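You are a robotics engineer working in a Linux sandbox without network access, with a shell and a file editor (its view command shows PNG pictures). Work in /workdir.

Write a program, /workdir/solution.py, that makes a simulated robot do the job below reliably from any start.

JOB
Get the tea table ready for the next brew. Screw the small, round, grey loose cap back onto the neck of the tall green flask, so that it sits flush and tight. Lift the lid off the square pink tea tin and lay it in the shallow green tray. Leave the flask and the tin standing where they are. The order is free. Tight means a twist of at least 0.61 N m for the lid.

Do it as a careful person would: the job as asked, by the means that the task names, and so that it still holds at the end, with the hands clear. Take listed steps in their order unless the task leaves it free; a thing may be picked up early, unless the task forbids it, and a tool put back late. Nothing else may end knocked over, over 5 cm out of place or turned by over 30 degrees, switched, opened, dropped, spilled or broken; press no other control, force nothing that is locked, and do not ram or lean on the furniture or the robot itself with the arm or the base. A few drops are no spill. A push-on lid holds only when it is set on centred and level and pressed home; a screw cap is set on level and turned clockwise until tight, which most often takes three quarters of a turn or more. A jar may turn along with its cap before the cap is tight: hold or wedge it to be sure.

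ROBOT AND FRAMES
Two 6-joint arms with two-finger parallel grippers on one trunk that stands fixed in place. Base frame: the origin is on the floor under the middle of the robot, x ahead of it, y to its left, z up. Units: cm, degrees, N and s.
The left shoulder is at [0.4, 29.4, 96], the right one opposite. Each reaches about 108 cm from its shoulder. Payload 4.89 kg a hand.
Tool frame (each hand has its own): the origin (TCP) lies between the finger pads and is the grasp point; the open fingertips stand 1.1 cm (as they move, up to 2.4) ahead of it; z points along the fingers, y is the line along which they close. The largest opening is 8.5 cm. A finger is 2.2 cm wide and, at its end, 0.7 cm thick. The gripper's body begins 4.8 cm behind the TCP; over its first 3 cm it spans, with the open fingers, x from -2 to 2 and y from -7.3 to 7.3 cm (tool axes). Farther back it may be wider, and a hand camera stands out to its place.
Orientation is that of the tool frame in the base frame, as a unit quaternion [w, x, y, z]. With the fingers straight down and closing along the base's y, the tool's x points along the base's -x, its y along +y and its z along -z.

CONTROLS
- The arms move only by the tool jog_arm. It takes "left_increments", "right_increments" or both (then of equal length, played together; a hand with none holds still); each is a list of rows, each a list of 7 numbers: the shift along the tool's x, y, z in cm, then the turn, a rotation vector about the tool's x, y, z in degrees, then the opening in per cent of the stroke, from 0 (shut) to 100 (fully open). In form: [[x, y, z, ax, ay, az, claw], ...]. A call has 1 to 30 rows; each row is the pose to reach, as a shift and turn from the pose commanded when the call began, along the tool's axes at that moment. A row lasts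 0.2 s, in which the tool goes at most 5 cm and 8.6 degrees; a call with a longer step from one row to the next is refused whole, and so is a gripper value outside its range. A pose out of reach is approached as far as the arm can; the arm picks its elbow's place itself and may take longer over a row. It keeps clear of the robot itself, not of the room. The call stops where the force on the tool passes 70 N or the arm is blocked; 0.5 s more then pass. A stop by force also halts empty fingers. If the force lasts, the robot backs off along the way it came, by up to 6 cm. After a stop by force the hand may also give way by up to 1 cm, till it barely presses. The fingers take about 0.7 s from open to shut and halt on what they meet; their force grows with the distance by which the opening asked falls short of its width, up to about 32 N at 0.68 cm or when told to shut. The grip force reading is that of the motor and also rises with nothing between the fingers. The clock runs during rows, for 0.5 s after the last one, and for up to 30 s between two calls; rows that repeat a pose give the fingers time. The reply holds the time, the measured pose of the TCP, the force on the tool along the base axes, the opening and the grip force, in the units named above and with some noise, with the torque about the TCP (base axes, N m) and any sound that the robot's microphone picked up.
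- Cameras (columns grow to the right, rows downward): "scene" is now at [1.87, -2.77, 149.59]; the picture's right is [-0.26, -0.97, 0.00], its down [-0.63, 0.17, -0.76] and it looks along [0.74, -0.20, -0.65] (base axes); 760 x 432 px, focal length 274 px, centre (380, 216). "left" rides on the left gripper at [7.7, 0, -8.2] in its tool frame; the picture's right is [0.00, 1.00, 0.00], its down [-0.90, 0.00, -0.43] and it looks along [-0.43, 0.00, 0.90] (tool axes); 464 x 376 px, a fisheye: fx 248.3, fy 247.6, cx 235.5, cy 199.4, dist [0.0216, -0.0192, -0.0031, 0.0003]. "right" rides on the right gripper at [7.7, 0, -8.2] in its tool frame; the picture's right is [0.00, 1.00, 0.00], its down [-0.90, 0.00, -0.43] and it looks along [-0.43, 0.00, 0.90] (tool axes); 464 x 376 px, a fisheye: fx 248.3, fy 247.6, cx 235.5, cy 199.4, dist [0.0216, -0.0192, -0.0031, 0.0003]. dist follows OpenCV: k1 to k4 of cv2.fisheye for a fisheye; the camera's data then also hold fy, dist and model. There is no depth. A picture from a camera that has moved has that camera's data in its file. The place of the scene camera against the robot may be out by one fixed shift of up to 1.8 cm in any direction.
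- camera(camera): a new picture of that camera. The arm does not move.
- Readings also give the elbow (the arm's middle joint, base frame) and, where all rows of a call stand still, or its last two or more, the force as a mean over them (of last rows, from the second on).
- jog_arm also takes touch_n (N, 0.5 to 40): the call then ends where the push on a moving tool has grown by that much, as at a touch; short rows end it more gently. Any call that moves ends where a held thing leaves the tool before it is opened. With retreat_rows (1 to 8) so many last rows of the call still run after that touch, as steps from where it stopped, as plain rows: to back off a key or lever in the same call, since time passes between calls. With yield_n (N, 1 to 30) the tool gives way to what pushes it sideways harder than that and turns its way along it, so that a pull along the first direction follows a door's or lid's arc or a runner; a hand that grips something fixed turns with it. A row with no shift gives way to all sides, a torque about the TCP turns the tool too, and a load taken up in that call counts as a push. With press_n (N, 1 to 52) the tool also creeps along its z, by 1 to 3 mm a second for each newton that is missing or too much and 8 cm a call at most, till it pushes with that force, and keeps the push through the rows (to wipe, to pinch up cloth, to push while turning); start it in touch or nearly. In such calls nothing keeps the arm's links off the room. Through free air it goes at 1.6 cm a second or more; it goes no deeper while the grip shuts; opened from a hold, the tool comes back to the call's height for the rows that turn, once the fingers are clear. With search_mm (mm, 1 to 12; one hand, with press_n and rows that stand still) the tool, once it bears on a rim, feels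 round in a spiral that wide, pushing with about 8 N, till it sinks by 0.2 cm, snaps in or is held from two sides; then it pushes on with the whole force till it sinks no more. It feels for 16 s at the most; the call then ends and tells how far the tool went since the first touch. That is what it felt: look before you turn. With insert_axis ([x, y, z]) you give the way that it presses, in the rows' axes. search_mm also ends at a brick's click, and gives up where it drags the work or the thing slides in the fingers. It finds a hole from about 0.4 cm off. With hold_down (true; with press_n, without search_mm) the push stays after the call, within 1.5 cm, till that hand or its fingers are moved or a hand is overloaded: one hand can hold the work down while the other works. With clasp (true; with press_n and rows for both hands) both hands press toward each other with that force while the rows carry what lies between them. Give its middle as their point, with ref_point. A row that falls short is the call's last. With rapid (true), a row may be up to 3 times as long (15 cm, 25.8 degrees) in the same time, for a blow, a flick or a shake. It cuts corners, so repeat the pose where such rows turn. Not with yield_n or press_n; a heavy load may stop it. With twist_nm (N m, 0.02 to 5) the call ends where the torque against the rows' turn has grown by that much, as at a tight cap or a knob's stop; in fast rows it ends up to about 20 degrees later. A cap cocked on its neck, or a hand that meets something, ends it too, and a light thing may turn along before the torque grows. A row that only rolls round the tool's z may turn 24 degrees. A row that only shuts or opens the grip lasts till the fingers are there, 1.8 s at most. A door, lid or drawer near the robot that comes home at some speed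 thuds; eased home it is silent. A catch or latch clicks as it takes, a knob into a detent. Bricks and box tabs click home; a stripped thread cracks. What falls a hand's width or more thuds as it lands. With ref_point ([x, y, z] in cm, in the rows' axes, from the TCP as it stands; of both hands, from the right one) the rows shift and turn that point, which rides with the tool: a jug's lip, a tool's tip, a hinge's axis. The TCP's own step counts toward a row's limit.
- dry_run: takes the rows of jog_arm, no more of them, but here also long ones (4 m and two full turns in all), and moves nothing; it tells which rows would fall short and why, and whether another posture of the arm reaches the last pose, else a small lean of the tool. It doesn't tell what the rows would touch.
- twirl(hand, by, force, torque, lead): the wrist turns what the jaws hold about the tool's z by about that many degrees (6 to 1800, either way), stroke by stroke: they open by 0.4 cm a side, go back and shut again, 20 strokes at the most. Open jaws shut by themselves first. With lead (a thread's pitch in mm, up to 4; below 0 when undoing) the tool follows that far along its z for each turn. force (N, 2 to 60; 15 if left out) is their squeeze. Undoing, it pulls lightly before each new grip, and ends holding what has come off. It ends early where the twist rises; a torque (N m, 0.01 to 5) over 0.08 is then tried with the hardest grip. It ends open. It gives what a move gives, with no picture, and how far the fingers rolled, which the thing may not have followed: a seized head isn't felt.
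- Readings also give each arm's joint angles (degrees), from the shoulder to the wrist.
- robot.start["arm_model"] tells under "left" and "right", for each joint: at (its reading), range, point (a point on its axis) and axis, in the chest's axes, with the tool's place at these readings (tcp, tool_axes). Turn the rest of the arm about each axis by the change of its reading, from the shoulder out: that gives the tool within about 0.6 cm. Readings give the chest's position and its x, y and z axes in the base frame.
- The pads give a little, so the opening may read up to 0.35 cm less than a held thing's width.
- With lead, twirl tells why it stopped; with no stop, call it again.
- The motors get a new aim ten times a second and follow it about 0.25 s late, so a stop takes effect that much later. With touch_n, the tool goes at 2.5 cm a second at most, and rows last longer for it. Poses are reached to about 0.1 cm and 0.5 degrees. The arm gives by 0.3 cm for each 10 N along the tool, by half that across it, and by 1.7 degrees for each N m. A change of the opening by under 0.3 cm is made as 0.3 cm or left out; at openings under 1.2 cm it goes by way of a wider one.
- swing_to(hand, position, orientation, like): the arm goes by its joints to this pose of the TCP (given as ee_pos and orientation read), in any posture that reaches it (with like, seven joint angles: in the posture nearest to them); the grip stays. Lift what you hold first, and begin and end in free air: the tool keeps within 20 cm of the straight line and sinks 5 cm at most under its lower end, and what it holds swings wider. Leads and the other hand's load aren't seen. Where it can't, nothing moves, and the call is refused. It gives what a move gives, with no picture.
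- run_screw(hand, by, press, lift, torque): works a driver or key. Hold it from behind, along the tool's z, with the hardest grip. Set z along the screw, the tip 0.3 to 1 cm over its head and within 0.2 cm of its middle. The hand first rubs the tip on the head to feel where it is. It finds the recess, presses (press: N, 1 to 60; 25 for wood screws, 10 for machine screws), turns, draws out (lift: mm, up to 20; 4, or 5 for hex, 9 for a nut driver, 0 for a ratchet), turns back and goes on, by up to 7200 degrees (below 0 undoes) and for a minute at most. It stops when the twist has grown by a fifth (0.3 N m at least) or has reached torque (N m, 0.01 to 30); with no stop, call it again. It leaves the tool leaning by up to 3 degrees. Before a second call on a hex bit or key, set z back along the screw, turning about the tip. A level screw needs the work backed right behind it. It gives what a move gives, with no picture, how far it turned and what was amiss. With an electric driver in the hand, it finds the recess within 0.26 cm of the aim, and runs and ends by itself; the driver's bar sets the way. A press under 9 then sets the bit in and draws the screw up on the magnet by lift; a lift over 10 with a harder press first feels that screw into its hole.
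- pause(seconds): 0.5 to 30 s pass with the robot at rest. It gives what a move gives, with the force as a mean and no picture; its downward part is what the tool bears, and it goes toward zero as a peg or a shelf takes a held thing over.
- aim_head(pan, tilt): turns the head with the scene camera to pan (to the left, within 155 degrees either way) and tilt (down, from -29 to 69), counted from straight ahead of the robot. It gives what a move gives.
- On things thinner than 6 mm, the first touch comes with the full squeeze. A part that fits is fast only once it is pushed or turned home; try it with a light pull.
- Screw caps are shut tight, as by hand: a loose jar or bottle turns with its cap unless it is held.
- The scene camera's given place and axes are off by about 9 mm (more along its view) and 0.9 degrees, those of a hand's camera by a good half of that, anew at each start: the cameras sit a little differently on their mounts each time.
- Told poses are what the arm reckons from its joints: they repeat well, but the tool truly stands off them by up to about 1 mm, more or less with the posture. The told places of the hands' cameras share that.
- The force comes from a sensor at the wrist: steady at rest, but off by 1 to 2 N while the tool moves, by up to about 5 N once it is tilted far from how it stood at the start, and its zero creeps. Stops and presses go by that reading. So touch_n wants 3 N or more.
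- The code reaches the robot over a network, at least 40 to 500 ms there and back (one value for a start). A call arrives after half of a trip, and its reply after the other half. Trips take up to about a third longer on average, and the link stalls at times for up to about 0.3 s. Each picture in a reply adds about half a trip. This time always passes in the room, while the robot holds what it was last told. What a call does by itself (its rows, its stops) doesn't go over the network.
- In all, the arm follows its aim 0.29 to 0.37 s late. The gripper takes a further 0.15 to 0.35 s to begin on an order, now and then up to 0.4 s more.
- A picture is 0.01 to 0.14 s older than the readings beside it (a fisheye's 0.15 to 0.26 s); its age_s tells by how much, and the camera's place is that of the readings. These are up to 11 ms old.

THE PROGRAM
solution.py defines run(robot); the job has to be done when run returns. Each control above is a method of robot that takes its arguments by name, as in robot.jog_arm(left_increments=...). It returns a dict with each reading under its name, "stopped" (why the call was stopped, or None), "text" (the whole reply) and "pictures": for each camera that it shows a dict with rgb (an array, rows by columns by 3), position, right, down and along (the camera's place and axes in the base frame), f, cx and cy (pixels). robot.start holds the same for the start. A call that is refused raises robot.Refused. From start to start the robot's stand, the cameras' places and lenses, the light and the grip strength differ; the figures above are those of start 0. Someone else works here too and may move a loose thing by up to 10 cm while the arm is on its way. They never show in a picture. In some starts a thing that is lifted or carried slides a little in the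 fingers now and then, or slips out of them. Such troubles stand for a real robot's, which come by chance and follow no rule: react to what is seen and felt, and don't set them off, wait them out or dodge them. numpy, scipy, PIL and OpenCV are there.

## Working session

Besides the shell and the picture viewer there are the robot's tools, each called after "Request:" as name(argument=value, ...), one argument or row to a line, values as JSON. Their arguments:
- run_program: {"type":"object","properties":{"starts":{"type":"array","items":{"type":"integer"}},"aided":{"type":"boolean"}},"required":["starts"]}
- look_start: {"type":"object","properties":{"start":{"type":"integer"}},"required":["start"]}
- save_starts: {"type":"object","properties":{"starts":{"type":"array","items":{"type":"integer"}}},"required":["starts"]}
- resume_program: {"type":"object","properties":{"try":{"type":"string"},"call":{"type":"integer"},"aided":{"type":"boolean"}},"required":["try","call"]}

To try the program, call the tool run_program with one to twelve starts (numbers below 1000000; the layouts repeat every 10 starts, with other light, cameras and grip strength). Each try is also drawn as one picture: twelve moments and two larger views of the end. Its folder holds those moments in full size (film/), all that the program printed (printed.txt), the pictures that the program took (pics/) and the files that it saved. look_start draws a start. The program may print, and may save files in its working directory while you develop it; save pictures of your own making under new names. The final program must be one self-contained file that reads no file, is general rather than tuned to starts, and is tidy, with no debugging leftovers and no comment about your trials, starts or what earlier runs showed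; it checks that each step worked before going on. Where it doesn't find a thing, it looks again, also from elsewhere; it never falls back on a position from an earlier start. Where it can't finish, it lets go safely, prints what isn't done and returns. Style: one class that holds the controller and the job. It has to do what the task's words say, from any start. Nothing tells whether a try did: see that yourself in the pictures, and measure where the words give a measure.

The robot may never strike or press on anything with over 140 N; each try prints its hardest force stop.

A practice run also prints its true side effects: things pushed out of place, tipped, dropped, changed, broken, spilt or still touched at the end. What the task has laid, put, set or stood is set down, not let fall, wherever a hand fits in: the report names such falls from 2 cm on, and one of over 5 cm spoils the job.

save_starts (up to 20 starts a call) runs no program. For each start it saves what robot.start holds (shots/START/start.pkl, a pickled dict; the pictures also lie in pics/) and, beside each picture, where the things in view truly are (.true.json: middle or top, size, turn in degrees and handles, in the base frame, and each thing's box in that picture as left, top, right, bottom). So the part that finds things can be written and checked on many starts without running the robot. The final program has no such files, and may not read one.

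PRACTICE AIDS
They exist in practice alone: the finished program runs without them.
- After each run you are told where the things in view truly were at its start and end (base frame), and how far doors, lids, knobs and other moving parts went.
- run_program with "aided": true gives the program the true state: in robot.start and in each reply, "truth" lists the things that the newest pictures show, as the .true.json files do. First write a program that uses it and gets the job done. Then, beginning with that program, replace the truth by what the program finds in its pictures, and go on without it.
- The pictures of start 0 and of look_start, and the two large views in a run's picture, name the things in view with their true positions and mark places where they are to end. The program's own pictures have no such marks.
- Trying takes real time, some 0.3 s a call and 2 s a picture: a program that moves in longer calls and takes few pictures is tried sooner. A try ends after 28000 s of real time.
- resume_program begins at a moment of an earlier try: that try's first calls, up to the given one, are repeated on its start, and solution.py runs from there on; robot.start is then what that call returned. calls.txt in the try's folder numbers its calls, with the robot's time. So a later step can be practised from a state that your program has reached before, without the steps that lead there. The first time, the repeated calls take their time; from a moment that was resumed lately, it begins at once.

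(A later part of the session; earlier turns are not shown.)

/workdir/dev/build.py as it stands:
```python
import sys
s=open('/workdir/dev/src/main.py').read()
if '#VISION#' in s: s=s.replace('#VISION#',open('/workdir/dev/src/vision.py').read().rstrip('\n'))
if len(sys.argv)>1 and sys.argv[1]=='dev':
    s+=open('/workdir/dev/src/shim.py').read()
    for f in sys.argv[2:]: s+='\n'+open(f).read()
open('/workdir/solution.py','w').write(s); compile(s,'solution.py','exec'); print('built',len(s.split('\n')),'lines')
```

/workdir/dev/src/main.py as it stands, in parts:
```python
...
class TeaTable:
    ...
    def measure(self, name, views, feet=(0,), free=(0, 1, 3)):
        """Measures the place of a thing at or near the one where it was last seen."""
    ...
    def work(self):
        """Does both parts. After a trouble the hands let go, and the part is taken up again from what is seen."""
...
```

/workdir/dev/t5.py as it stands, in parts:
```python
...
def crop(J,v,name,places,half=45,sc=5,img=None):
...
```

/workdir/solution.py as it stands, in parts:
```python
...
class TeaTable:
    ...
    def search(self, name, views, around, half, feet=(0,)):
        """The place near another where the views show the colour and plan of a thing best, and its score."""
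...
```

Request:
run_program(
  starts=[20170,31271,42372,53473,64574,75675,86776,97877,108978,119079,230180,341281],
)

```text
start 20170: the program ran to its end; ended at 259 s after 144 calls; force stops 0; side effects: none; picture: runs/045_start20170/film.png
truly, at the start (base frame, cm): tea flask middle [75.0, -15.0, 92.9], turned 0.0 degrees; tea tin middle [77.0, 5.0, 85.6], turned 0.0 degrees; lid middle [77.0, 5.0, 90.7], turned 0.0 degrees; kit tray middle [73.0, 22.0, 81.5], turned 0.0 degrees
truly, at the end (base frame, cm): tea flask middle [75.0, -15.0, 92.9], turned 0.0 degrees; tea tin middle [77.0, 5.2, 85.6], turned 0.0 degrees; lid middle [75.0, -15.0, 105.3], turned 98.0 degrees; lid middle [73.0, 22.1, 81.3], turned -90.0 degrees; kit tray middle [73.0, 22.0, 81.5], turned 0.0 degrees
truly, parts that move: kettle lid turns from 0 (shut) to 82 (open) degrees: -0 at the start, -0 to -0 on the way, -0 at the end; kettle switch turns from 0 (shut) to 14 (open) degrees: 0 at the start, 0 to 0 on the way, 0 at the end; first aid drawer slides from 0 (shut) to 312 (open) mm: 0 at the start, 0 to 0 on the way, 0 at the end; tea drawer slides from 0 (shut) to 312 (open) mm: 0 at the start, 0 to 0 on the way, 0 at the end
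The cap sits flush and stands a twist of 0.98 N m.
The lid lies in the tray.

start 31271: the program ran to its end; ended at 246 s after 144 calls; force stops 0; side effects: none; picture: runs/045_start31271/film.png
truly, at the start (base frame, cm): tea flask middle [70.0, -10.0, 92.9], turned 0.0 degrees; tea tin middle [72.0, 10.0, 85.6], turned 0.0 degrees
truly, at the end (base frame, cm): tea flask middle [70.0, -10.1, 92.9], turned -1.0 degrees; tea tin middle [72.0, 10.0, 85.6], turned 0.0 degrees; lid middle [70.0, -10.1, 105.3], turned 98.0 degrees; lid middle [68.1, 26.8, 81.3], turned -90.0 degrees; kit tray middle [68.0, 27.0, 81.5], turned 0.0 degrees
truly, parts that move: kettle lid turns from 0 (shut) to 82 (open) degrees: -0 at the start, -0 to -0 on the way, -0 at the end; first aid drawer slides from 0 (shut) to 312 (open) mm: 0 at the start, 0 to 0 on the way, 0 at the end; kettle switch turns from 0 (shut) to 14 (open) degrees: 0 at the start, 0 to 0 on the way, 0 at the end; tea drawer slides from 0 (shut) to 312 (open) mm: 0 at the start, 0 to 0 on the way, 0 at the end
The cap sits flush and stands a twist of 0.97 N m.
The lid lies in the tray.

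start 42372: the program ran to its end; ended at 262 s after 142 calls; force stops 0; side effects: none; picture: runs/045_start42372/film.png
truly, at the start (base frame, cm): tea flask middle [75.0, -10.0, 92.9], turned 0.0 degrees; tea tin middle [77.0, 10.0, 85.6], turned 0.0 degrees
truly, at the end (base frame, cm): tea flask middle [75.0, -10.1, 92.9], turned 0.0 degrees; tea tin middle [77.0, 10.2, 85.6], turned 1.0 degrees; lid middle [75.0, -10.1, 105.3], turned 98.0 degrees; lid middle [73.1, 27.2, 81.3], turned -90.0 degrees; kit tray middle [73.0, 27.0, 81.5], turned 0.0 degrees
truly, parts that move: first aid drawer slides from 0 (shut) to 312 (open) mm: 0 at the start, 0 to 0 on the way, 0 at the end; kettle lid turns from 0 (shut) to 82 (open) degrees: -0 at the start, -0 to -0 on the way, -0 at the end; kettle switch turns from 0 (shut) to 14 (open) degrees: 0 at the start, 0 to 0 on the way, 0 at the end; tea drawer slides from 0 (shut) to 312 (open) mm: 0 at the start, 0 to 0 on the way, 0 at the end
The cap sits flush and stands a twist of 1.00 N m.
The lid lies in the tray.

start 53473: the program ran to its end; ended at 233 s after 145 calls; force stops 0; side effects: none; picture: runs/045_start53473/film.png
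truly, at the start (base frame, cm): tea flask middle [75.0, -15.0, 92.9], turned 0.0 degrees; tea tin middle [77.0, 5.0, 85.6], turned 0.0 degrees
truly, at the end (base frame, cm): tea flask middle [75.0, -15.1, 92.9], turned 0.0 degrees; tea tin middle [77.0, 5.2, 85.6], turned 0.0 degrees; lid middle [75.0, -15.1, 105.3], turned 98.0 degrees; lid middle [73.2, 22.0, 81.3], turned -90.0 degrees; kit tray middle [73.0, 22.0, 81.5], turned 0.0 degrees
truly, parts that move: kettle lid turns from 0 (shut) to 82 (open) degrees: -0 at the start, -0 to -0 on the way, -0 at the end; kettle switch turns from 0 (shut) to 14 (open) degrees: 0 at the start, 0 to 0 on the way, 0 at the end; first aid drawer slides from 0 (shut) to 312 (open) mm: 0 at the start, 0 to 0 on the way, 0 at the end; tea drawer slides from 0 (shut) to 312 (open) mm: 0 at the start, 0 to 0 on the way, 0 at the end
The cap sits flush and stands a twist of 1.00 N m.
The lid lies in the tray.

start 64574: the program ran to its end; ended at 245 s after 150 calls; force stops 0; side effects: none; picture: runs/045_start64574/film.png
truly, at the start (base frame, cm): tea flask middle [70.0, -10.0, 92.9], turned 0.0 degrees; tea tin middle [72.0, 10.0, 85.6], turned 0.0 degrees; lid middle [72.0, 10.0, 90.7], turned 0.0 degrees; kit tray middle [68.0, 27.0, 81.5], turned 0.0 degrees
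truly, at the end (base frame, cm): tea flask middle [70.1, -10.0, 92.9], turned 0.0 degrees; tea tin middle [72.0, 10.2, 85.6], turned 0.0 degrees; lid middle [70.1, -10.0, 105.3], turned 98.0 degrees; lid middle [68.0, 27.0, 81.3], turned -90.0 degrees; kit tray middle [68.0, 27.0, 81.5], turned 0.0 degrees
truly, parts that move: kettle lid turns from 0 (shut) to 82 (open) degrees: -0 at the start, -0 to -0 on the way, -0 at the end; first aid drawer slides from 0 (shut) to 312 (open) mm: 0 at the start, 0 to 0 on the way, 0 at the end; kettle switch turns from 0 (shut) to 14 (open) degrees: 0 at the start, 0 to 0 on the way, 0 at the end; tea drawer slides from 0 (shut) to 312 (open) mm: 0 at the start, 0 to 0 on the way, 0 at the end
The cap sits flush and stands a twist of 0.95 N m.
The lid lies in the tray.

start 75675: the program ran to its end; ended at 266 s after 149 calls; force stops 0; side effects: none; picture: runs/045_start75675/film.png
truly, at the start (base frame, cm): tea flask middle [75.0, -10.0, 92.9], turned 0.0 degrees; tea tin middle [77.0, 10.0, 85.6], turned 0.0 degrees
truly, at the end (base frame, cm): tea flask middle [75.0, -10.1, 92.9], turned -1.0 degrees; tea tin middle [77.0, 10.3, 85.6], turned 0.0 degrees; lid middle [75.0, -10.1, 105.3], turned 98.0 degrees; lid middle [73.1, 27.2, 81.3], turned -90.0 degrees; kit tray middle [73.0, 27.0, 81.5], turned 0.0 degrees
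truly, parts that move: first aid drawer slides from 0 (shut) to 312 (open) mm: 0 at the start, 0 to 0 on the way, 0 at the end; kettle lid turns from 0 (shut) to 82 (open) degrees: -0 at the start, -0 to -0 on the way, -0 at the end; kettle switch turns from 0 (shut) to 14 (open) degrees: 0 at the start, 0 to 0 on the way, 0 at the end; tea drawer slides from 0 (shut) to 312 (open) mm: 0 at the start, 0 to 0 on the way, 0 at the end
The cap sits flush and stands a twist of 0.98 N m.
The lid lies in the tray.

start 86776: the program ran to its end; ended at 249 s after 144 calls; force stops 0; side effects: none; picture: runs/045_start86776/film.png
truly, at the start (base frame, cm): tea flask middle [75.0, -15.0, 92.9], turned 0.0 degrees; tea tin middle [77.0, 5.0, 85.6], turned 0.0 degrees
truly, at the end (base frame, cm): tea flask middle [75.0, -15.1, 92.9], turned 0.0 degrees; tea tin middle [77.0, 5.1, 85.6], turned 0.0 degrees; lid middle [75.0, -15.1, 105.3], turned 98.0 degrees; lid middle [73.0, 21.8, 81.3], turned -90.0 degrees; kit tray middle [73.0, 22.0, 81.5], turned 0.0 degrees
truly, parts that move: kettle lid turns from 0 (shut) to 82 (open) degrees: -0 at the start, -0 to -0 on the way, -0 at the end; kettle switch turns from 0 (shut) to 14 (open) degrees: 0 at the start, 0 to 0 on the way, 0 at the end; first aid drawer slides from 0 (shut) to 312 (open) mm: 0 at the start, 0 to 0 on the way, 0 at the end; tea drawer slides from 0 (shut) to 312 (open) mm: 0 at the start, 0 to 0 on the way, 0 at the end
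The cap sits flush and stands a twist of 0.95 N m.
The lid lies in the tray.

start 97877: the program ran to its end; ended at 240 s after 144 calls; force stops 0; side effects: none; picture: runs/045_start97877/film.png
truly, at the start (base frame, cm): tea flask middle [70.0, -10.0, 92.9], turned 0.0 degrees; tea tin middle [72.0, 10.0, 85.6], turned 0.0 degrees; lid middle [72.0, 10.0, 90.7], turned 0.0 degrees; lid middle [75.0, -25.0, 80.9], turned 0.0 degrees
truly, at the end (base frame, cm): tea flask middle [70.0, -10.2, 92.9], turned 0.0 degrees; tea tin middle [72.0, 10.0, 85.6], turned 0.0 degrees; lid middle [70.0, -10.2, 105.3], turned 99.0 degrees; lid middle [67.9, 26.9, 81.3], turned -90.0 degrees; kit tray middle [68.0, 27.0, 81.5], turned 0.0 degrees
truly, parts that move: kettle lid turns from 0 (shut) to 82 (open) degrees: -0 at the start, -0 to -0 on the way, -0 at the end; first aid drawer slides from 0 (shut) to 312 (open) mm: 0 at the start, 0 to 0 on the way, 0 at the end; kettle switch turns from 0 (shut) to 14 (open) degrees: 0 at the start, 0 to 0 on the way, 0 at the end; tea drawer slides from 0 (shut) to 312 (open) mm: 0 at the start, 0 to 0 on the way, 0 at the end
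The cap sits flush and stands a twist of 1.00 N m.
The lid lies in the tray.

start 108978: the program ran to its end; ended at 275 s after 144 calls; force stops 0; side effects: none; picture: runs/045_start108978/film.png
truly, at the start (base frame, cm): tea flask middle [75.0, -10.0, 92.9], turned 0.0 degrees; tea tin middle [77.0, 10.0, 85.6], turned 0.0 degrees; lid middle [77.0, 10.0, 90.7], turned 0.0 degrees
truly, at the end (base frame, cm): tea flask middle [75.1, -9.9, 92.9], turned -1.0 degrees; tea tin middle [77.0, 10.2, 85.6], turned 0.0 degrees; lid middle [75.1, -9.9, 105.3], turned 98.0 degrees; lid middle [73.2, 27.1, 81.3], turned -90.0 degrees; kit tray middle [73.0, 27.0, 81.5], turned 0.0 degrees
truly, parts that move: first aid drawer slides from 0 (shut) to 312 (open) mm: 0 at the start, 0 to 0 on the way, 0 at the end; kettle lid turns from 0 (shut) to 82 (open) degrees: -0 at the start, -0 to -0 on the way, -0 at the end; kettle switch turns from 0 (shut) to 14 (open) degrees: 0 at the start, 0 to 0 on the way, 0 at the end; tea drawer slides from 0 (shut) to 312 (open) mm: 0 at the start, 0 to 0 on the way, 0 at the end
The cap sits flush and stands a twist of 0.96 N m.
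The lid lies in the tray.

start 119079: the program ran to its end; ended at 251 s after 145 calls; force stops 0; side effects: none; picture: runs/045_start119079/film.png
truly, at the start (base frame, cm): tea flask middle [75.0, -15.0, 92.9], turned 0.0 degrees; tea tin middle [77.0, 5.0, 85.6], turned 0.0 degrees
truly, at the end (base frame, cm): tea flask middle [75.0, -15.0, 92.9], turned 0.0 degrees; tea tin middle [77.0, 5.2, 85.6], turned 0.0 degrees; lid middle [75.0, -15.0, 105.3], turned 99.0 degrees; lid middle [73.2, 22.1, 81.3], turned -90.0 degrees; kit tray middle [73.0, 22.0, 81.5], turned 0.0 degrees
truly, parts that move: kettle lid turns from 0 (shut) to 82 (open) degrees: -0 at the start, -0 to -0 on the way, -0 at the end; kettle switch turns from 0 (shut) to 14 (open) degrees: 0 at the start, 0 to 0 on the way, 0 at the end; first aid drawer slides from 0 (shut) to 312 (open) mm: 0 at the start, 0 to 0 on the way, 0 at the end; tea drawer slides from 0 (shut) to 312 (open) mm: 0 at the start, 0 to 0 on the way, 0 at the end
The cap sits flush and stands a twist of 0.99 N m.
The lid lies in the tray.

start 230180: the program ran to its end; ended at 248 s after 144 calls; force stops 0; side effects: none; picture: runs/045_start230180/film.png
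truly, at the start (base frame, cm): tea flask middle [75.0, -15.0, 92.9], turned 0.0 degrees; tea tin middle [77.0, 5.0, 85.6], turned 0.0 degrees
truly, at the end (base frame, cm): tea flask middle [75.1, -14.9, 92.9], turned -1.0 degrees; tea tin middle [77.0, 5.0, 85.6], turned 0.0 degrees; lid middle [75.1, -14.9, 105.3], turned 98.0 degrees; lid middle [73.1, 22.1, 81.3], turned -90.0 degrees; kit tray middle [73.0, 22.0, 81.5], turned 0.0 degrees
truly, parts that move: kettle lid turns from 0 (shut) to 82 (open) degrees: -0 at the start, -0 to -0 on the way, -0 at the end; kettle switch turns from 0 (shut) to 14 (open) degrees: 0 at the start, 0 to 0 on the way, 0 at the end; first aid drawer slides from 0 (shut) to 312 (open) mm: 0 at the start, 0 to 0 on the way, 0 at the end; tea drawer slides from 0 (shut) to 312 (open) mm: 0 at the start, 0 to 0 on the way, 0 at the end
The cap sits flush and stands a twist of 0.95 N m.
The lid lies in the tray.

start 341281: the program ran to its end; ended at 246 s after 144 calls; force stops 0; side effects: none; picture: runs/045_start341281/film.png
truly, at the start (base frame, cm): tea flask middle [70.0, -10.0, 92.9], turned 0.0 degrees; tea tin middle [72.0, 10.0, 85.6], turned 0.0 degrees
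truly, at the end (base frame, cm): tea flask middle [69.9, -10.2, 92.9], turned 0.0 degrees; tea tin middle [72.0, 9.9, 85.6], turned -1.0 degrees; lid middle [69.9, -10.2, 105.3], turned 98.0 degrees; lid middle [67.9, 26.8, 81.3], turned -90.0 degrees; kit tray middle [68.0, 27.0, 81.5], turned 0.0 degrees
truly, parts that move: kettle lid turns from 0 (shut) to 82 (open) degrees: -0 at the start, -0 to -0 on the way, -0 at the end; first aid drawer slides from 0 (shut) to 312 (open) mm: 0 at the start, 0 to 0 on the way, 0 at the end; kettle switch turns from 0 (shut) to 14 (open) degrees: 0 at the start, 0 to 0 on the way, 0 at the end; tea drawer slides from 0 (shut) to 312 (open) mm: 0 at the start, 0 to 0 on the way, 0 at the end
The cap sits flush and stands a twist of 0.96 N m.
The lid lies in the tray.
```

```bash
cd /workdir; cat > dev/x18.py <<'E'
def experiment(s):
    # the cap and the lid are each put back once
    seat=s.seat_cap; measure=s.measure; n=[0,0]
    def seat_cap(*a):
        n[0]+=1; r=seat(*a) if s.robot.start['left_ee_pos'][0]>45 or n[0]>1 else False
        return r and n[0]>1
    def meas(name,*a,**k):
        if name=='tray' and s.carried['left'] and not n[1]:
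            n[1]=1; raise RuntimeError('forced')
        return measure(name,*a,**k)
    s.seat_cap=seat_cap; s.measure=meas
    s.work()
E
python dev/build.py dev dev/x18.py
```

```text
built 919 lines
```

Request:
run_program(
  starts=[0,1,5,44],
  aided=true,
)

```text
start 0: the program ran to its end; ended at 430 s after 266 calls; force stops 0; side effects: none; picture: runs/046_start0/film.png
truly, at the start (base frame, cm): tea flask middle [75.0, -15.0, 92.9], turned 0.0 degrees; tea tin middle [77.0, 5.0, 85.6], turned 0.0 degrees
truly, at the end (base frame, cm): tea flask middle [75.0, -14.9, 92.9], turned 0.0 degrees; tea tin middle [77.0, 5.2, 85.6], turned 0.0 degrees; lid middle [75.0, -14.9, 105.3], turned 99.0 degrees; lid middle [73.1, 21.9, 81.3], turned -90.0 degrees; kit tray middle [73.0, 22.0, 81.5], turned 0.0 degrees
truly, parts that move: kettle lid turns from 0 (shut) to 82 (open) degrees: -0 at the start, -0 to -0 on the way, -0 at the end; kettle switch turns from 0 (shut) to 14 (open) degrees: 0 at the start, 0 to 0 on the way, 0 at the end; first aid drawer slides from 0 (shut) to 312 (open) mm: 0 at the start, 0 to 0 on the way, 0 at the end; tea drawer slides from 0 (shut) to 312 (open) mm: 0 at the start, 0 to 0 on the way, 0 at the end
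Trouble: the cap needs a new grip
Trouble: forced
The cap sits flush and stands a twist of 0.96 N m.
The lid lies in the tray.

start 1: the program ran to its end; ended at 532 s after 269 calls; force stops 0; side effects: none; picture: runs/046_start1/film.png
truly, at the start (base frame, cm): tea flask middle [70.0, -10.0, 92.9], turned 0.0 degrees; tea tin middle [72.0, 10.0, 85.6], turned 0.0 degrees; lid middle [72.0, 10.0, 90.7], turned 0.0 degrees; kit tray middle [68.0, 27.0, 81.5], turned 0.0 degrees
truly, at the end (base frame, cm): tea flask middle [70.0, -10.2, 92.9], turned 0.0 degrees; tea tin middle [72.0, 9.9, 85.6], turned 0.0 degrees; lid middle [70.0, -10.2, 105.3], turned 99.0 degrees; lid middle [68.0, 26.9, 81.3], turned -90.0 degrees; kit tray middle [68.0, 27.0, 81.5], turned 0.0 degrees
truly, parts that move: kettle lid turns from 0 (shut) to 82 (open) degrees: -0 at the start, -0 to -0 on the way, -0 at the end; first aid drawer slides from 0 (shut) to 312 (open) mm: 0 at the start, 0 to 0 on the way, 0 at the end; kettle switch turns from 0 (shut) to 14 (open) degrees: 0 at the start, 0 to 0 on the way, 0 at the end; tea drawer slides from 0 (shut) to 312 (open) mm: 0 at the start, 0 to 0 on the way, 0 at the end
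Trouble: the cap needs a new grip
Trouble: forced
The cap sits flush and stands a twist of 1.03 N m.
The lid lies in the tray.

start 5: the program ran to its end; ended at 512 s after 288 calls; force stops 0; side effects: none; picture: runs/046_start5/film.png
truly, at the start (base frame, cm): tea flask middle [75.0, -10.0, 92.9], turned 0.0 degrees; tea tin middle [77.0, 10.0, 85.6], turned 0.0 degrees; lid middle [77.0, 10.0, 90.7], turned 0.0 degrees
truly, at the end (base frame, cm): tea flask middle [75.0, -10.1, 92.9], turned -1.0 degrees; tea tin middle [77.1, 9.9, 85.6], turned 1.0 degrees; lid middle [75.0, -10.1, 105.3], turned 98.0 degrees; lid middle [73.3, 26.8, 81.3], turned -92.0 degrees; kit tray middle [73.0, 27.0, 81.5], turned 0.0 degrees
truly, parts that move: first aid drawer slides from 0 (shut) to 312 (open) mm: 0 at the start, 0 to 0 on the way, 0 at the end; kettle lid turns from 0 (shut) to 82 (open) degrees: -0 at the start, -0 to -0 on the way, -0 at the end; kettle switch turns from 0 (shut) to 14 (open) degrees: 0 at the start, 0 to 0 on the way, 0 at the end; tea drawer slides from 0 (shut) to 312 (open) mm: 0 at the start, 0 to 0 on the way, 0 at the end
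Trouble: the cap needs a new grip
Trouble: forced
The cap sits flush and stands a twist of 0.97 N m.
Trouble: stopped in row 5 (left hand): the held thing left the tool; the commanded pose is now the measured one
The lid lies in the tray.

start 44: the program ran to its end; ended at 503 s after 270 calls; force stops 0; side effects: none; picture: runs/046_start44/film.png
truly, at the start (base frame, cm): tea flask middle [70.0, -10.0, 92.9], turned 0.0 degrees; tea tin middle [72.0, 10.0, 85.6], turned 0.0 degrees; lid middle [72.0, 10.0, 90.7], turned 0.0 degrees; kit tray middle [68.0, 27.0, 81.5], turned 0.0 degrees
truly, at the end (base frame, cm): tea flask middle [70.0, -10.1, 92.9], turned 0.0 degrees; tea tin middle [72.1, 10.1, 85.6], turned 0.0 degrees; lid middle [70.0, -10.1, 105.3], turned 99.0 degrees; lid middle [68.0, 27.1, 81.3], turned -90.0 degrees; kit tray middle [68.0, 27.0, 81.5], turned 0.0 degrees
truly, parts that move: kettle lid turns from 0 (shut) to 82 (open) degrees: -0 at the start, -0 to -0 on the way, -0 at the end; first aid drawer slides from 0 (shut) to 312 (open) mm: 0 at the start, 0 to 0 on the way, 0 at the end; kettle switch turns from 0 (shut) to 14 (open) degrees: 0 at the start, 0 to 0 on the way, 0 at the end; tea drawer slides from 0 (shut) to 312 (open) mm: 0 at the start, 0 to 0 on the way, 0 at the end
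Trouble: the cap needs a new grip
Trouble: forced
The cap sits flush and stands a twist of 0.95 N m.
The lid lies in the tray.
```

```bash
cd /workdir; python dev/build.py; cmp solution.py dev/src/main_v45.py && echo identical; grep -nE "open\(|pickle|truth|trial|start [0-9]|TODO|debug|imwrite|save" solution.py; grep -n "print(" solution.py; python - <<'E'
import ast,re
s=open('/workdir/solution.py').read(); t=ast.parse(s)
print([type(n).__name__+':'+getattr(n,'name','') for n in t.body])
c=[n for n in t.body if isinstance(n,ast.ClassDef)][0]
names=[n.name for n in c.body if isinstance(n,ast.FunctionDef)]+[n.targets[0].id for n in c.body if isinstance(n,ast.Assign)]
print('unused:',[n for n in names if n!='__init__' and not re.search(r'\.'+n+r'\b',s)])
E
```

```text
built 853 lines
identical
685:                print(f'The cap sits flush and stands a twist of {twist:.2f} N m.')
816:        print('The lid lies in the tray.')
825:            print('Trouble:', trouble)
848:            print('Not done:', ' and '.join(pending))
['Expr:', 'Import:', 'Import:', 'Import:', 'ImportFrom:', 'ImportFrom:', 'ClassDef:TeaTable', 'FunctionDef:run']
unused: []
```

Request:
run_program(
  starts=[452382,563483,674584,785685,896786,907887,18988,129089,240190,351291,462392,573493],
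)

```text
start 452382: the program ran to its end; ended at 382 s after 200 calls; force stops 0; side effects: none; picture: runs/047_start452382/film.png
truly, at the start (base frame, cm): tea flask middle [75.0, -10.0, 92.9], turned 0.0 degrees; tea tin middle [77.0, 10.0, 85.6], turned 0.0 degrees
truly, at the end (base frame, cm): tea flask middle [75.0, -10.0, 92.9], turned 0.0 degrees; tea tin middle [77.0, 10.2, 85.6], turned 0.0 degrees; lid middle [75.0, -10.0, 105.3], turned 99.0 degrees; lid middle [73.1, 27.1, 81.3], turned -90.0 degrees; kit tray middle [73.0, 27.0, 81.5], turned 0.0 degrees
truly, parts that move: first aid drawer slides from 0 (shut) to 312 (open) mm: 0 at the start, 0 to 0 on the way, 0 at the end; kettle lid turns from 0 (shut) to 82 (open) degrees: -0 at the start, -0 to -0 on the way, -0 at the end; kettle switch turns from 0 (shut) to 14 (open) degrees: 0 at the start, 0 to 0 on the way, 0 at the end; tea drawer slides from 0 (shut) to 312 (open) mm: 0 at the start, 0 to 0 on the way, 0 at the end
Trouble: the cap needs a new grip
The lid lies in the tray.
The cap sits flush and stands a twist of 0.99 N m.

start 563483: the program ran to its end; ended at 239 s after 142 calls; force stops 0; side effects: none; picture: runs/047_start563483/film.png
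truly, at the start (base frame, cm): tea flask middle [75.0, -15.0, 92.9], turned 0.0 degrees; tea tin middle [77.0, 5.0, 85.6], turned 0.0 degrees; lid middle [77.0, 5.0, 90.7], turned 0.0 degrees
truly, at the end (base frame, cm): tea flask middle [75.0, -14.9, 92.9], turned 0.0 degrees; tea tin middle [77.0, 5.1, 85.6], turned 0.0 degrees; lid middle [75.0, -14.9, 105.3], turned 98.0 degrees; lid middle [73.1, 22.3, 81.3], turned -90.0 degrees; kit tray middle [73.0, 22.0, 81.5], turned 0.0 degrees
truly, parts that move: kettle lid turns from 0 (shut) to 82 (open) degrees: -0 at the start, -0 to -0 on the way, -0 at the end; kettle switch turns from 0 (shut) to 14 (open) degrees: 0 at the start, 0 to 0 on the way, 0 at the end; first aid drawer slides from 0 (shut) to 312 (open) mm: 0 at the start, 0 to 0 on the way, 0 at the end; tea drawer slides from 0 (shut) to 312 (open) mm: 0 at the start, 0 to 0 on the way, 0 at the end
The cap sits flush and stands a twist of 0.99 N m.
The lid lies in the tray.

start 674584: the program ran to its end; ended at 230 s after 144 calls; force stops 0; side effects: none; picture: runs/047_start674584/film.png
truly, at the start (base frame, cm): tea flask middle [70.0, -10.0, 92.9], turned 0.0 degrees; tea tin middle [72.0, 10.0, 85.6], turned 0.0 degrees; lid middle [72.0, 10.0, 90.7], turned 0.0 degrees; kit tray middle [68.0, 27.0, 81.5], turned 0.0 degrees
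truly, at the end (base frame, cm): tea flask middle [70.1, -10.1, 92.9], turned 0.0 degrees; tea tin middle [72.1, 10.0, 85.6], turned 0.0 degrees; lid middle [70.1, -10.1, 105.3], turned 98.0 degrees; lid middle [67.9, 27.0, 81.3], turned -90.0 degrees; kit tray middle [68.0, 27.0, 81.5], turned 0.0 degrees
truly, parts that move: kettle lid turns from 0 (shut) to 82 (open) degrees: -0 at the start, -0 to -0 on the way, -0 at the end; first aid drawer slides from 0 (shut) to 312 (open) mm: 0 at the start, 0 to 0 on the way, 0 at the end; kettle switch turns from 0 (shut) to 14 (open) degrees: 0 at the start, 0 to 0 on the way, 0 at the end; tea drawer slides from 0 (shut) to 312 (open) mm: 0 at the start, 0 to 0 on the way, 0 at the end
The cap sits flush and stands a twist of 0.92 N m.
The lid lies in the tray.

start 785685: the program ran to its end; ended at 262 s after 144 calls; force stops 0; side effects: none; picture: runs/047_start785685/film.png
truly, at the start (base frame, cm): tea flask middle [75.0, -10.0, 92.9], turned 0.0 degrees; tea tin middle [77.0, 10.0, 85.6], turned 0.0 degrees
truly, at the end (base frame, cm): tea flask middle [75.1, -9.9, 92.9], turned 0.0 degrees; tea tin middle [77.0, 10.1, 85.6], turned 0.0 degrees; lid middle [75.1, -9.9, 105.3], turned 98.0 degrees; lid middle [73.2, 26.9, 81.3], turned -90.0 degrees; kit tray middle [73.0, 27.0, 81.5], turned 0.0 degrees
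truly, parts that move: first aid drawer slides from 0 (shut) to 312 (open) mm: 0 at the start, 0 to 0 on the way, 0 at the end; kettle lid turns from 0 (shut) to 82 (open) degrees: -0 at the start, -0 to -0 on the way, -0 at the end; kettle switch turns from 0 (shut) to 14 (open) degrees: 0 at the start, 0 to 0 on the way, 0 at the end; tea drawer slides from 0 (shut) to 312 (open) mm: 0 at the start, 0 to 0 on the way, 0 at the end
The cap sits flush and stands a twist of 0.96 N m.
The lid lies in the tray.

start 896786: the program ran to its end; ended at 300 s after 145 calls; force stops 0; side effects: none; picture: runs/047_start896786/film.png
truly, at the start (base frame, cm): tea flask middle [75.0, -15.0, 92.9], turned 0.0 degrees; tea tin middle [77.0, 5.0, 85.6], turned 0.0 degrees; lid middle [77.0, 5.0, 90.7], turned 0.0 degrees
truly, at the end (base frame, cm): tea flask middle [75.0, -15.0, 92.9], turned 0.0 degrees; tea tin middle [77.0, 5.2, 85.6], turned 0.0 degrees; lid middle [75.0, -15.0, 105.3], turned 99.0 degrees; lid middle [73.1, 22.0, 81.3], turned -90.0 degrees; kit tray middle [73.0, 22.0, 81.5], turned 0.0 degrees
truly, parts that move: kettle lid turns from 0 (shut) to 82 (open) degrees: -0 at the start, -0 to -0 on the way, -0 at the end; kettle switch turns from 0 (shut) to 14 (open) degrees: 0 at the start, 0 to 0 on the way, 0 at the end; first aid drawer slides from 0 (shut) to 312 (open) mm: 0 at the start, 0 to 0 on the way, 0 at the end; tea drawer slides from 0 (shut) to 312 (open) mm: 0 at the start, 0 to 0 on the way, 0 at the end
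The cap sits flush and stands a twist of 0.97 N m.
The lid lies in the tray.

start 907887: the program ran to its end; ended at 293 s after 145 calls; force stops 0; side effects: none; picture: runs/047_start907887/film.png
truly, at the start (base frame, cm): tea flask middle [70.0, -10.0, 92.9], turned 0.0 degrees; tea tin middle [72.0, 10.0, 85.6], turned 0.0 degrees; lid middle [72.0, 10.0, 90.7], turned 0.0 degrees; kit tray middle [68.0, 27.0, 81.5], turned 0.0 degrees
truly, at the end (base frame, cm): tea flask middle [70.0, -10.0, 92.9], turned 0.0 degrees; tea tin middle [72.0, 10.0, 85.6], turned 0.0 degrees; lid middle [70.0, -10.0, 105.3], turned 99.0 degrees; lid middle [68.0, 27.0, 81.3], turned -90.0 degrees; kit tray middle [68.0, 27.0, 81.5], turned 0.0 degrees
truly, parts that move: kettle lid turns from 0 (shut) to 82 (open) degrees: -0 at the start, -0 to -0 on the way, -0 at the end; first aid drawer slides from 0 (shut) to 312 (open) mm: 0 at the start, 0 to 0 on the way, 0 at the end; kettle switch turns from 0 (shut) to 14 (open) degrees: 0 at the start, 0 to 0 on the way, 0 at the end; tea drawer slides from 0 (shut) to 312 (open) mm: 0 at the start, 0 to 0 on the way, 0 at the end
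The cap sits flush and stands a twist of 1.00 N m.
The lid lies in the tray.

start 18988: the program ran to its end; ended at 240 s after 144 calls; force stops 0; side effects: none; picture: runs/047_start18988/film.png
truly, at the start (base frame, cm): tea flask middle [75.0, -10.0, 92.9], turned 0.0 degrees; tea tin middle [77.0, 10.0, 85.6], turned 0.0 degrees
truly, at the end (base frame, cm): tea flask middle [75.1, -9.9, 92.9], turned 0.0 degrees; tea tin middle [77.0, 10.1, 85.6], turned 0.0 degrees; lid middle [75.1, -9.9, 105.3], turned 99.0 degrees; lid middle [73.1, 27.3, 81.3], turned -90.0 degrees; kit tray middle [73.0, 27.0, 81.5], turned 0.0 degrees
truly, parts that move: first aid drawer slides from 0 (shut) to 312 (open) mm: 0 at the start, 0 to 0 on the way, 0 at the end; kettle lid turns from 0 (shut) to 82 (open) degrees: -0 at the start, -0 to -0 on the way, -0 at the end; kettle switch turns from 0 (shut) to 14 (open) degrees: 0 at the start, 0 to 0 on the way, 0 at the end; tea drawer slides from 0 (shut) to 312 (open) mm: 0 at the start, 0 to 0 on the way, 0 at the end
The cap sits flush and stands a twist of 0.93 N m.
The lid lies in the tray.

start 129089: the program ran to its end; ended at 258 s after 144 calls; force stops 0; side effects: none; picture: runs/047_start129089/film.png
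truly, at the start (base frame, cm): tea flask middle [75.0, -15.0, 92.9], turned 0.0 degrees; tea tin middle [77.0, 5.0, 85.6], turned 0.0 degrees
truly, at the end (base frame, cm): tea flask middle [75.0, -15.0, 92.9], turned 0.0 degrees; tea tin middle [77.1, 5.0, 85.6], turned 0.0 degrees; lid middle [75.0, -15.0, 105.3], turned 98.0 degrees; lid middle [73.1, 22.1, 81.3], turned -90.0 degrees; kit tray middle [73.0, 22.0, 81.5], turned 0.0 degrees
truly, parts that move: kettle lid turns from 0 (shut) to 82 (open) degrees: -0 at the start, -0 to -0 on the way, -0 at the end; kettle switch turns from 0 (shut) to 14 (open) degrees: 0 at the start, 0 to 0 on the way, 0 at the end; first aid drawer slides from 0 (shut) to 312 (open) mm: 0 at the start, 0 to 0 on the way, 0 at the end; tea drawer slides from 0 (shut) to 312 (open) mm: 0 at the start, 0 to 0 on the way, 0 at the end
The cap sits flush and stands a twist of 0.97 N m.
The lid lies in the tray.

start 240190: the program ran to its end; ended at 241 s after 142 calls; force stops 0; side effects: none; picture: runs/047_start240190/film.png
truly, at the start (base frame, cm): tea flask middle [75.0, -15.0, 92.9], turned 0.0 degrees; tea tin middle [77.0, 5.0, 85.6], turned 0.0 degrees
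truly, at the end (base frame, cm): tea flask middle [75.0, -15.1, 92.9], turned 0.0 degrees; tea tin middle [77.1, 4.9, 85.6], turned 0.0 degrees; lid middle [75.0, -15.1, 105.3], turned 98.0 degrees; lid middle [73.1, 21.8, 81.3], turned -90.0 degrees; kit tray middle [73.0, 22.0, 81.5], turned 0.0 degrees
truly, parts that move: kettle lid turns from 0 (shut) to 82 (open) degrees: -0 at the start, -0 to -0 on the way, -0 at the end; kettle switch turns from 0 (shut) to 14 (open) degrees: 0 at the start, 0 to 0 on the way, 0 at the end; first aid drawer slides from 0 (shut) to 312 (open) mm: 0 at the start, 0 to 0 on the way, 0 at the end; tea drawer slides from 0 (shut) to 312 (open) mm: 0 at the start, 0 to 0 on the way, 0 at the end
The cap sits flush and stands a twist of 0.97 N m.
The lid lies in the tray.

start 351291: the program ran to its end; ended at 286 s after 145 calls; force stops 0; side effects: none; picture: runs/047_start351291/film.png
truly, at the start (base frame, cm): tea flask middle [70.0, -10.0, 92.9], turned 0.0 degrees; tea tin middle [72.0, 10.0, 85.6], turned 0.0 degrees; lid middle [72.0, 10.0, 90.7], turned 0.0 degrees; kit tray middle [68.0, 27.0, 81.5], turned 0.0 degrees
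truly, at the end (base frame, cm): tea flask middle [70.0, -10.2, 92.9], turned 0.0 degrees; tea tin middle [72.0, 10.1, 85.6], turned 0.0 degrees; lid middle [70.0, -10.2, 105.3], turned 98.0 degrees; lid middle [67.9, 26.7, 81.3], turned -90.0 degrees; kit tray middle [68.0, 27.0, 81.5], turned 0.0 degrees
truly, parts that move: kettle lid turns from 0 (shut) to 82 (open) degrees: -0 at the start, -0 to -0 on the way, -0 at the end; first aid drawer slides from 0 (shut) to 312 (open) mm: 0 at the start, 0 to 0 on the way, 0 at the end; kettle switch turns from 0 (shut) to 14 (open) degrees: 0 at the start, 0 to 0 on the way, 0 at the end; tea drawer slides from 0 (shut) to 312 (open) mm: 0 at the start, 0 to 0 on the way, 0 at the end
The cap sits flush and stands a twist of 0.95 N m.
The lid lies in the tray.

start 462392: the program ran to its end; ended at 244 s after 142 calls; force stops 0; side effects: none; picture: runs/047_start462392/film.png
truly, at the start (base frame, cm): tea flask middle [75.0, -10.0, 92.9], turned 0.0 degrees; tea tin middle [77.0, 10.0, 85.6], turned 0.0 degrees
truly, at the end (base frame, cm): tea flask middle [75.0, -9.9, 92.9], turned 0.0 degrees; tea tin middle [76.9, 9.9, 85.6], turned 0.0 degrees; lid middle [75.0, -9.9, 105.3], turned 98.0 degrees; lid middle [73.2, 26.9, 81.3], turned -90.0 degrees; kit tray middle [73.0, 27.0, 81.5], turned 0.0 degrees
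truly, parts that move: first aid drawer slides from 0 (shut) to 312 (open) mm: 0 at the start, 0 to 0 on the way, 0 at the end; kettle lid turns from 0 (shut) to 82 (open) degrees: -0 at the start, -0 to -0 on the way, -0 at the end; kettle switch turns from 0 (shut) to 14 (open) degrees: 0 at the start, 0 to 0 on the way, 0 at the end; tea drawer slides from 0 (shut) to 312 (open) mm: 0 at the start, 0 to 0 on the way, 0 at the end
The cap sits flush and stands a twist of 0.97 N m.
The lid lies in the tray.

start 573493: the program ran to its end; ended at 296 s after 144 calls; force stops 0; side effects: none; picture: runs/047_start573493/film.png
truly, at the start (base frame, cm): tea flask middle [75.0, -15.0, 92.9], turned 0.0 degrees; tea tin middle [77.0, 5.0, 85.6], turned 0.0 degrees
truly, at the end (base frame, cm): tea flask middle [75.0, -15.0, 92.9], turned -1.0 degrees; tea tin middle [77.0, 5.0, 85.6], turned 0.0 degrees; lid middle [75.0, -15.0, 105.3], turned 98.0 degrees; lid middle [73.2, 22.1, 81.3], turned -90.0 degrees; kit tray middle [73.0, 22.0, 81.5], turned 0.0 degrees
truly, parts that move: kettle lid turns from 0 (shut) to 82 (open) degrees: -0 at the start, -0 to -0 on the way, -0 at the end; kettle switch turns from 0 (shut) to 14 (open) degrees: 0 at the start, 0 to 0 on the way, 0 at the end; first aid drawer slides from 0 (shut) to 312 (open) mm: 0 at the start, 0 to 0 on the way, 0 at the end; tea drawer slides from 0 (shut) to 312 (open) mm: 0 at the start, 0 to 0 on the way, 0 at the end
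The cap sits flush and stands a twist of 0.97 N m.
The lid lies in the tray.
```

```bash
cd /workdir; cmp solution.py runs/047_start573493/solution.py && echo "tested file is the final file"; cat runs/04[57]_start*/printed.txt | sed -E 's/of ([0-9.]+) N m/of X/' | sort | uniq -c; cat runs/04[57]_start*/printed.txt | grep -oE "[0-9]\.[0-9]+" | sort | sed -n '1p;$p'; python - <<'E'
from PIL import Image
import glob
fs=sorted(glob.glob('/workdir/runs/047_start*/film.png'))
o=Image.new('RGB',(4*320,3*240))
for i,f in enumerate(fs): o.paste(Image.open(f).crop((100,660,520,975)).resize((320,240)),(320*(i%4),240*(i//4)))
o.save('/workdir/z1.png')
E
```

```text
tested file is the final file
     24 The cap sits flush and stands a twist of X.
     24 The lid lies in the tray.
      1 Trouble: the cap needs a new grip
0.92
1.00
```

View /workdir/z1.png

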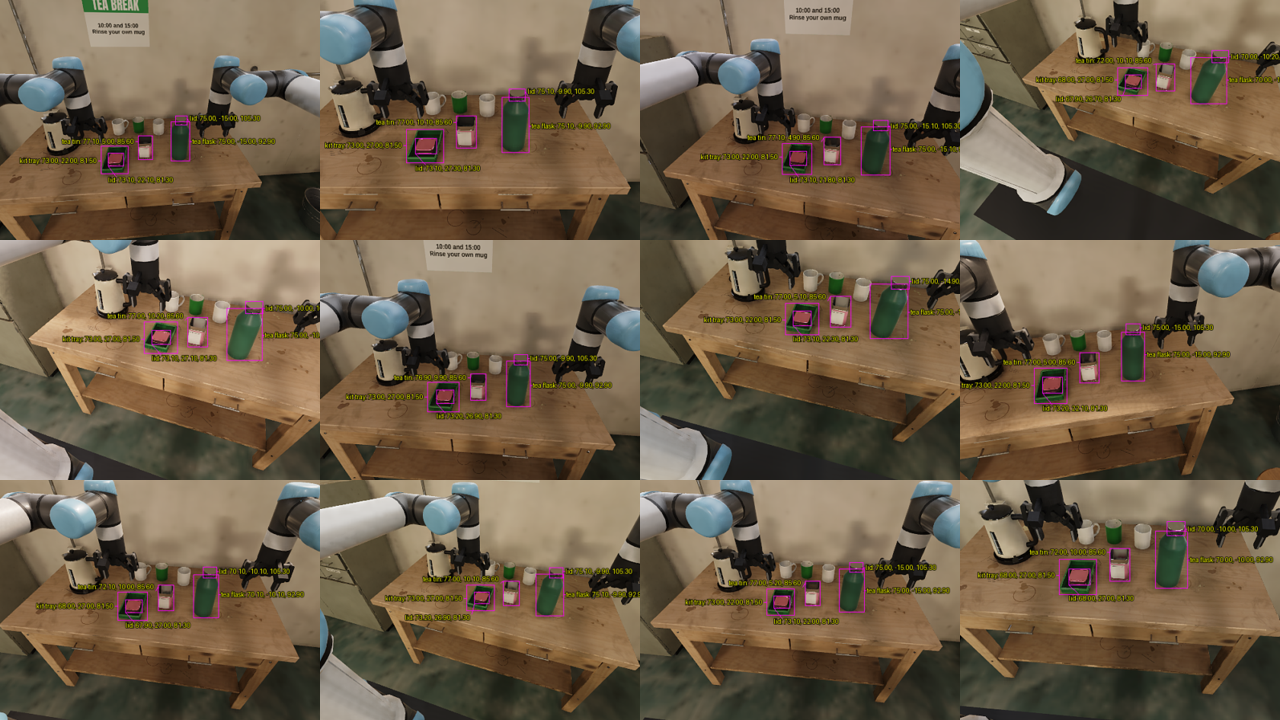

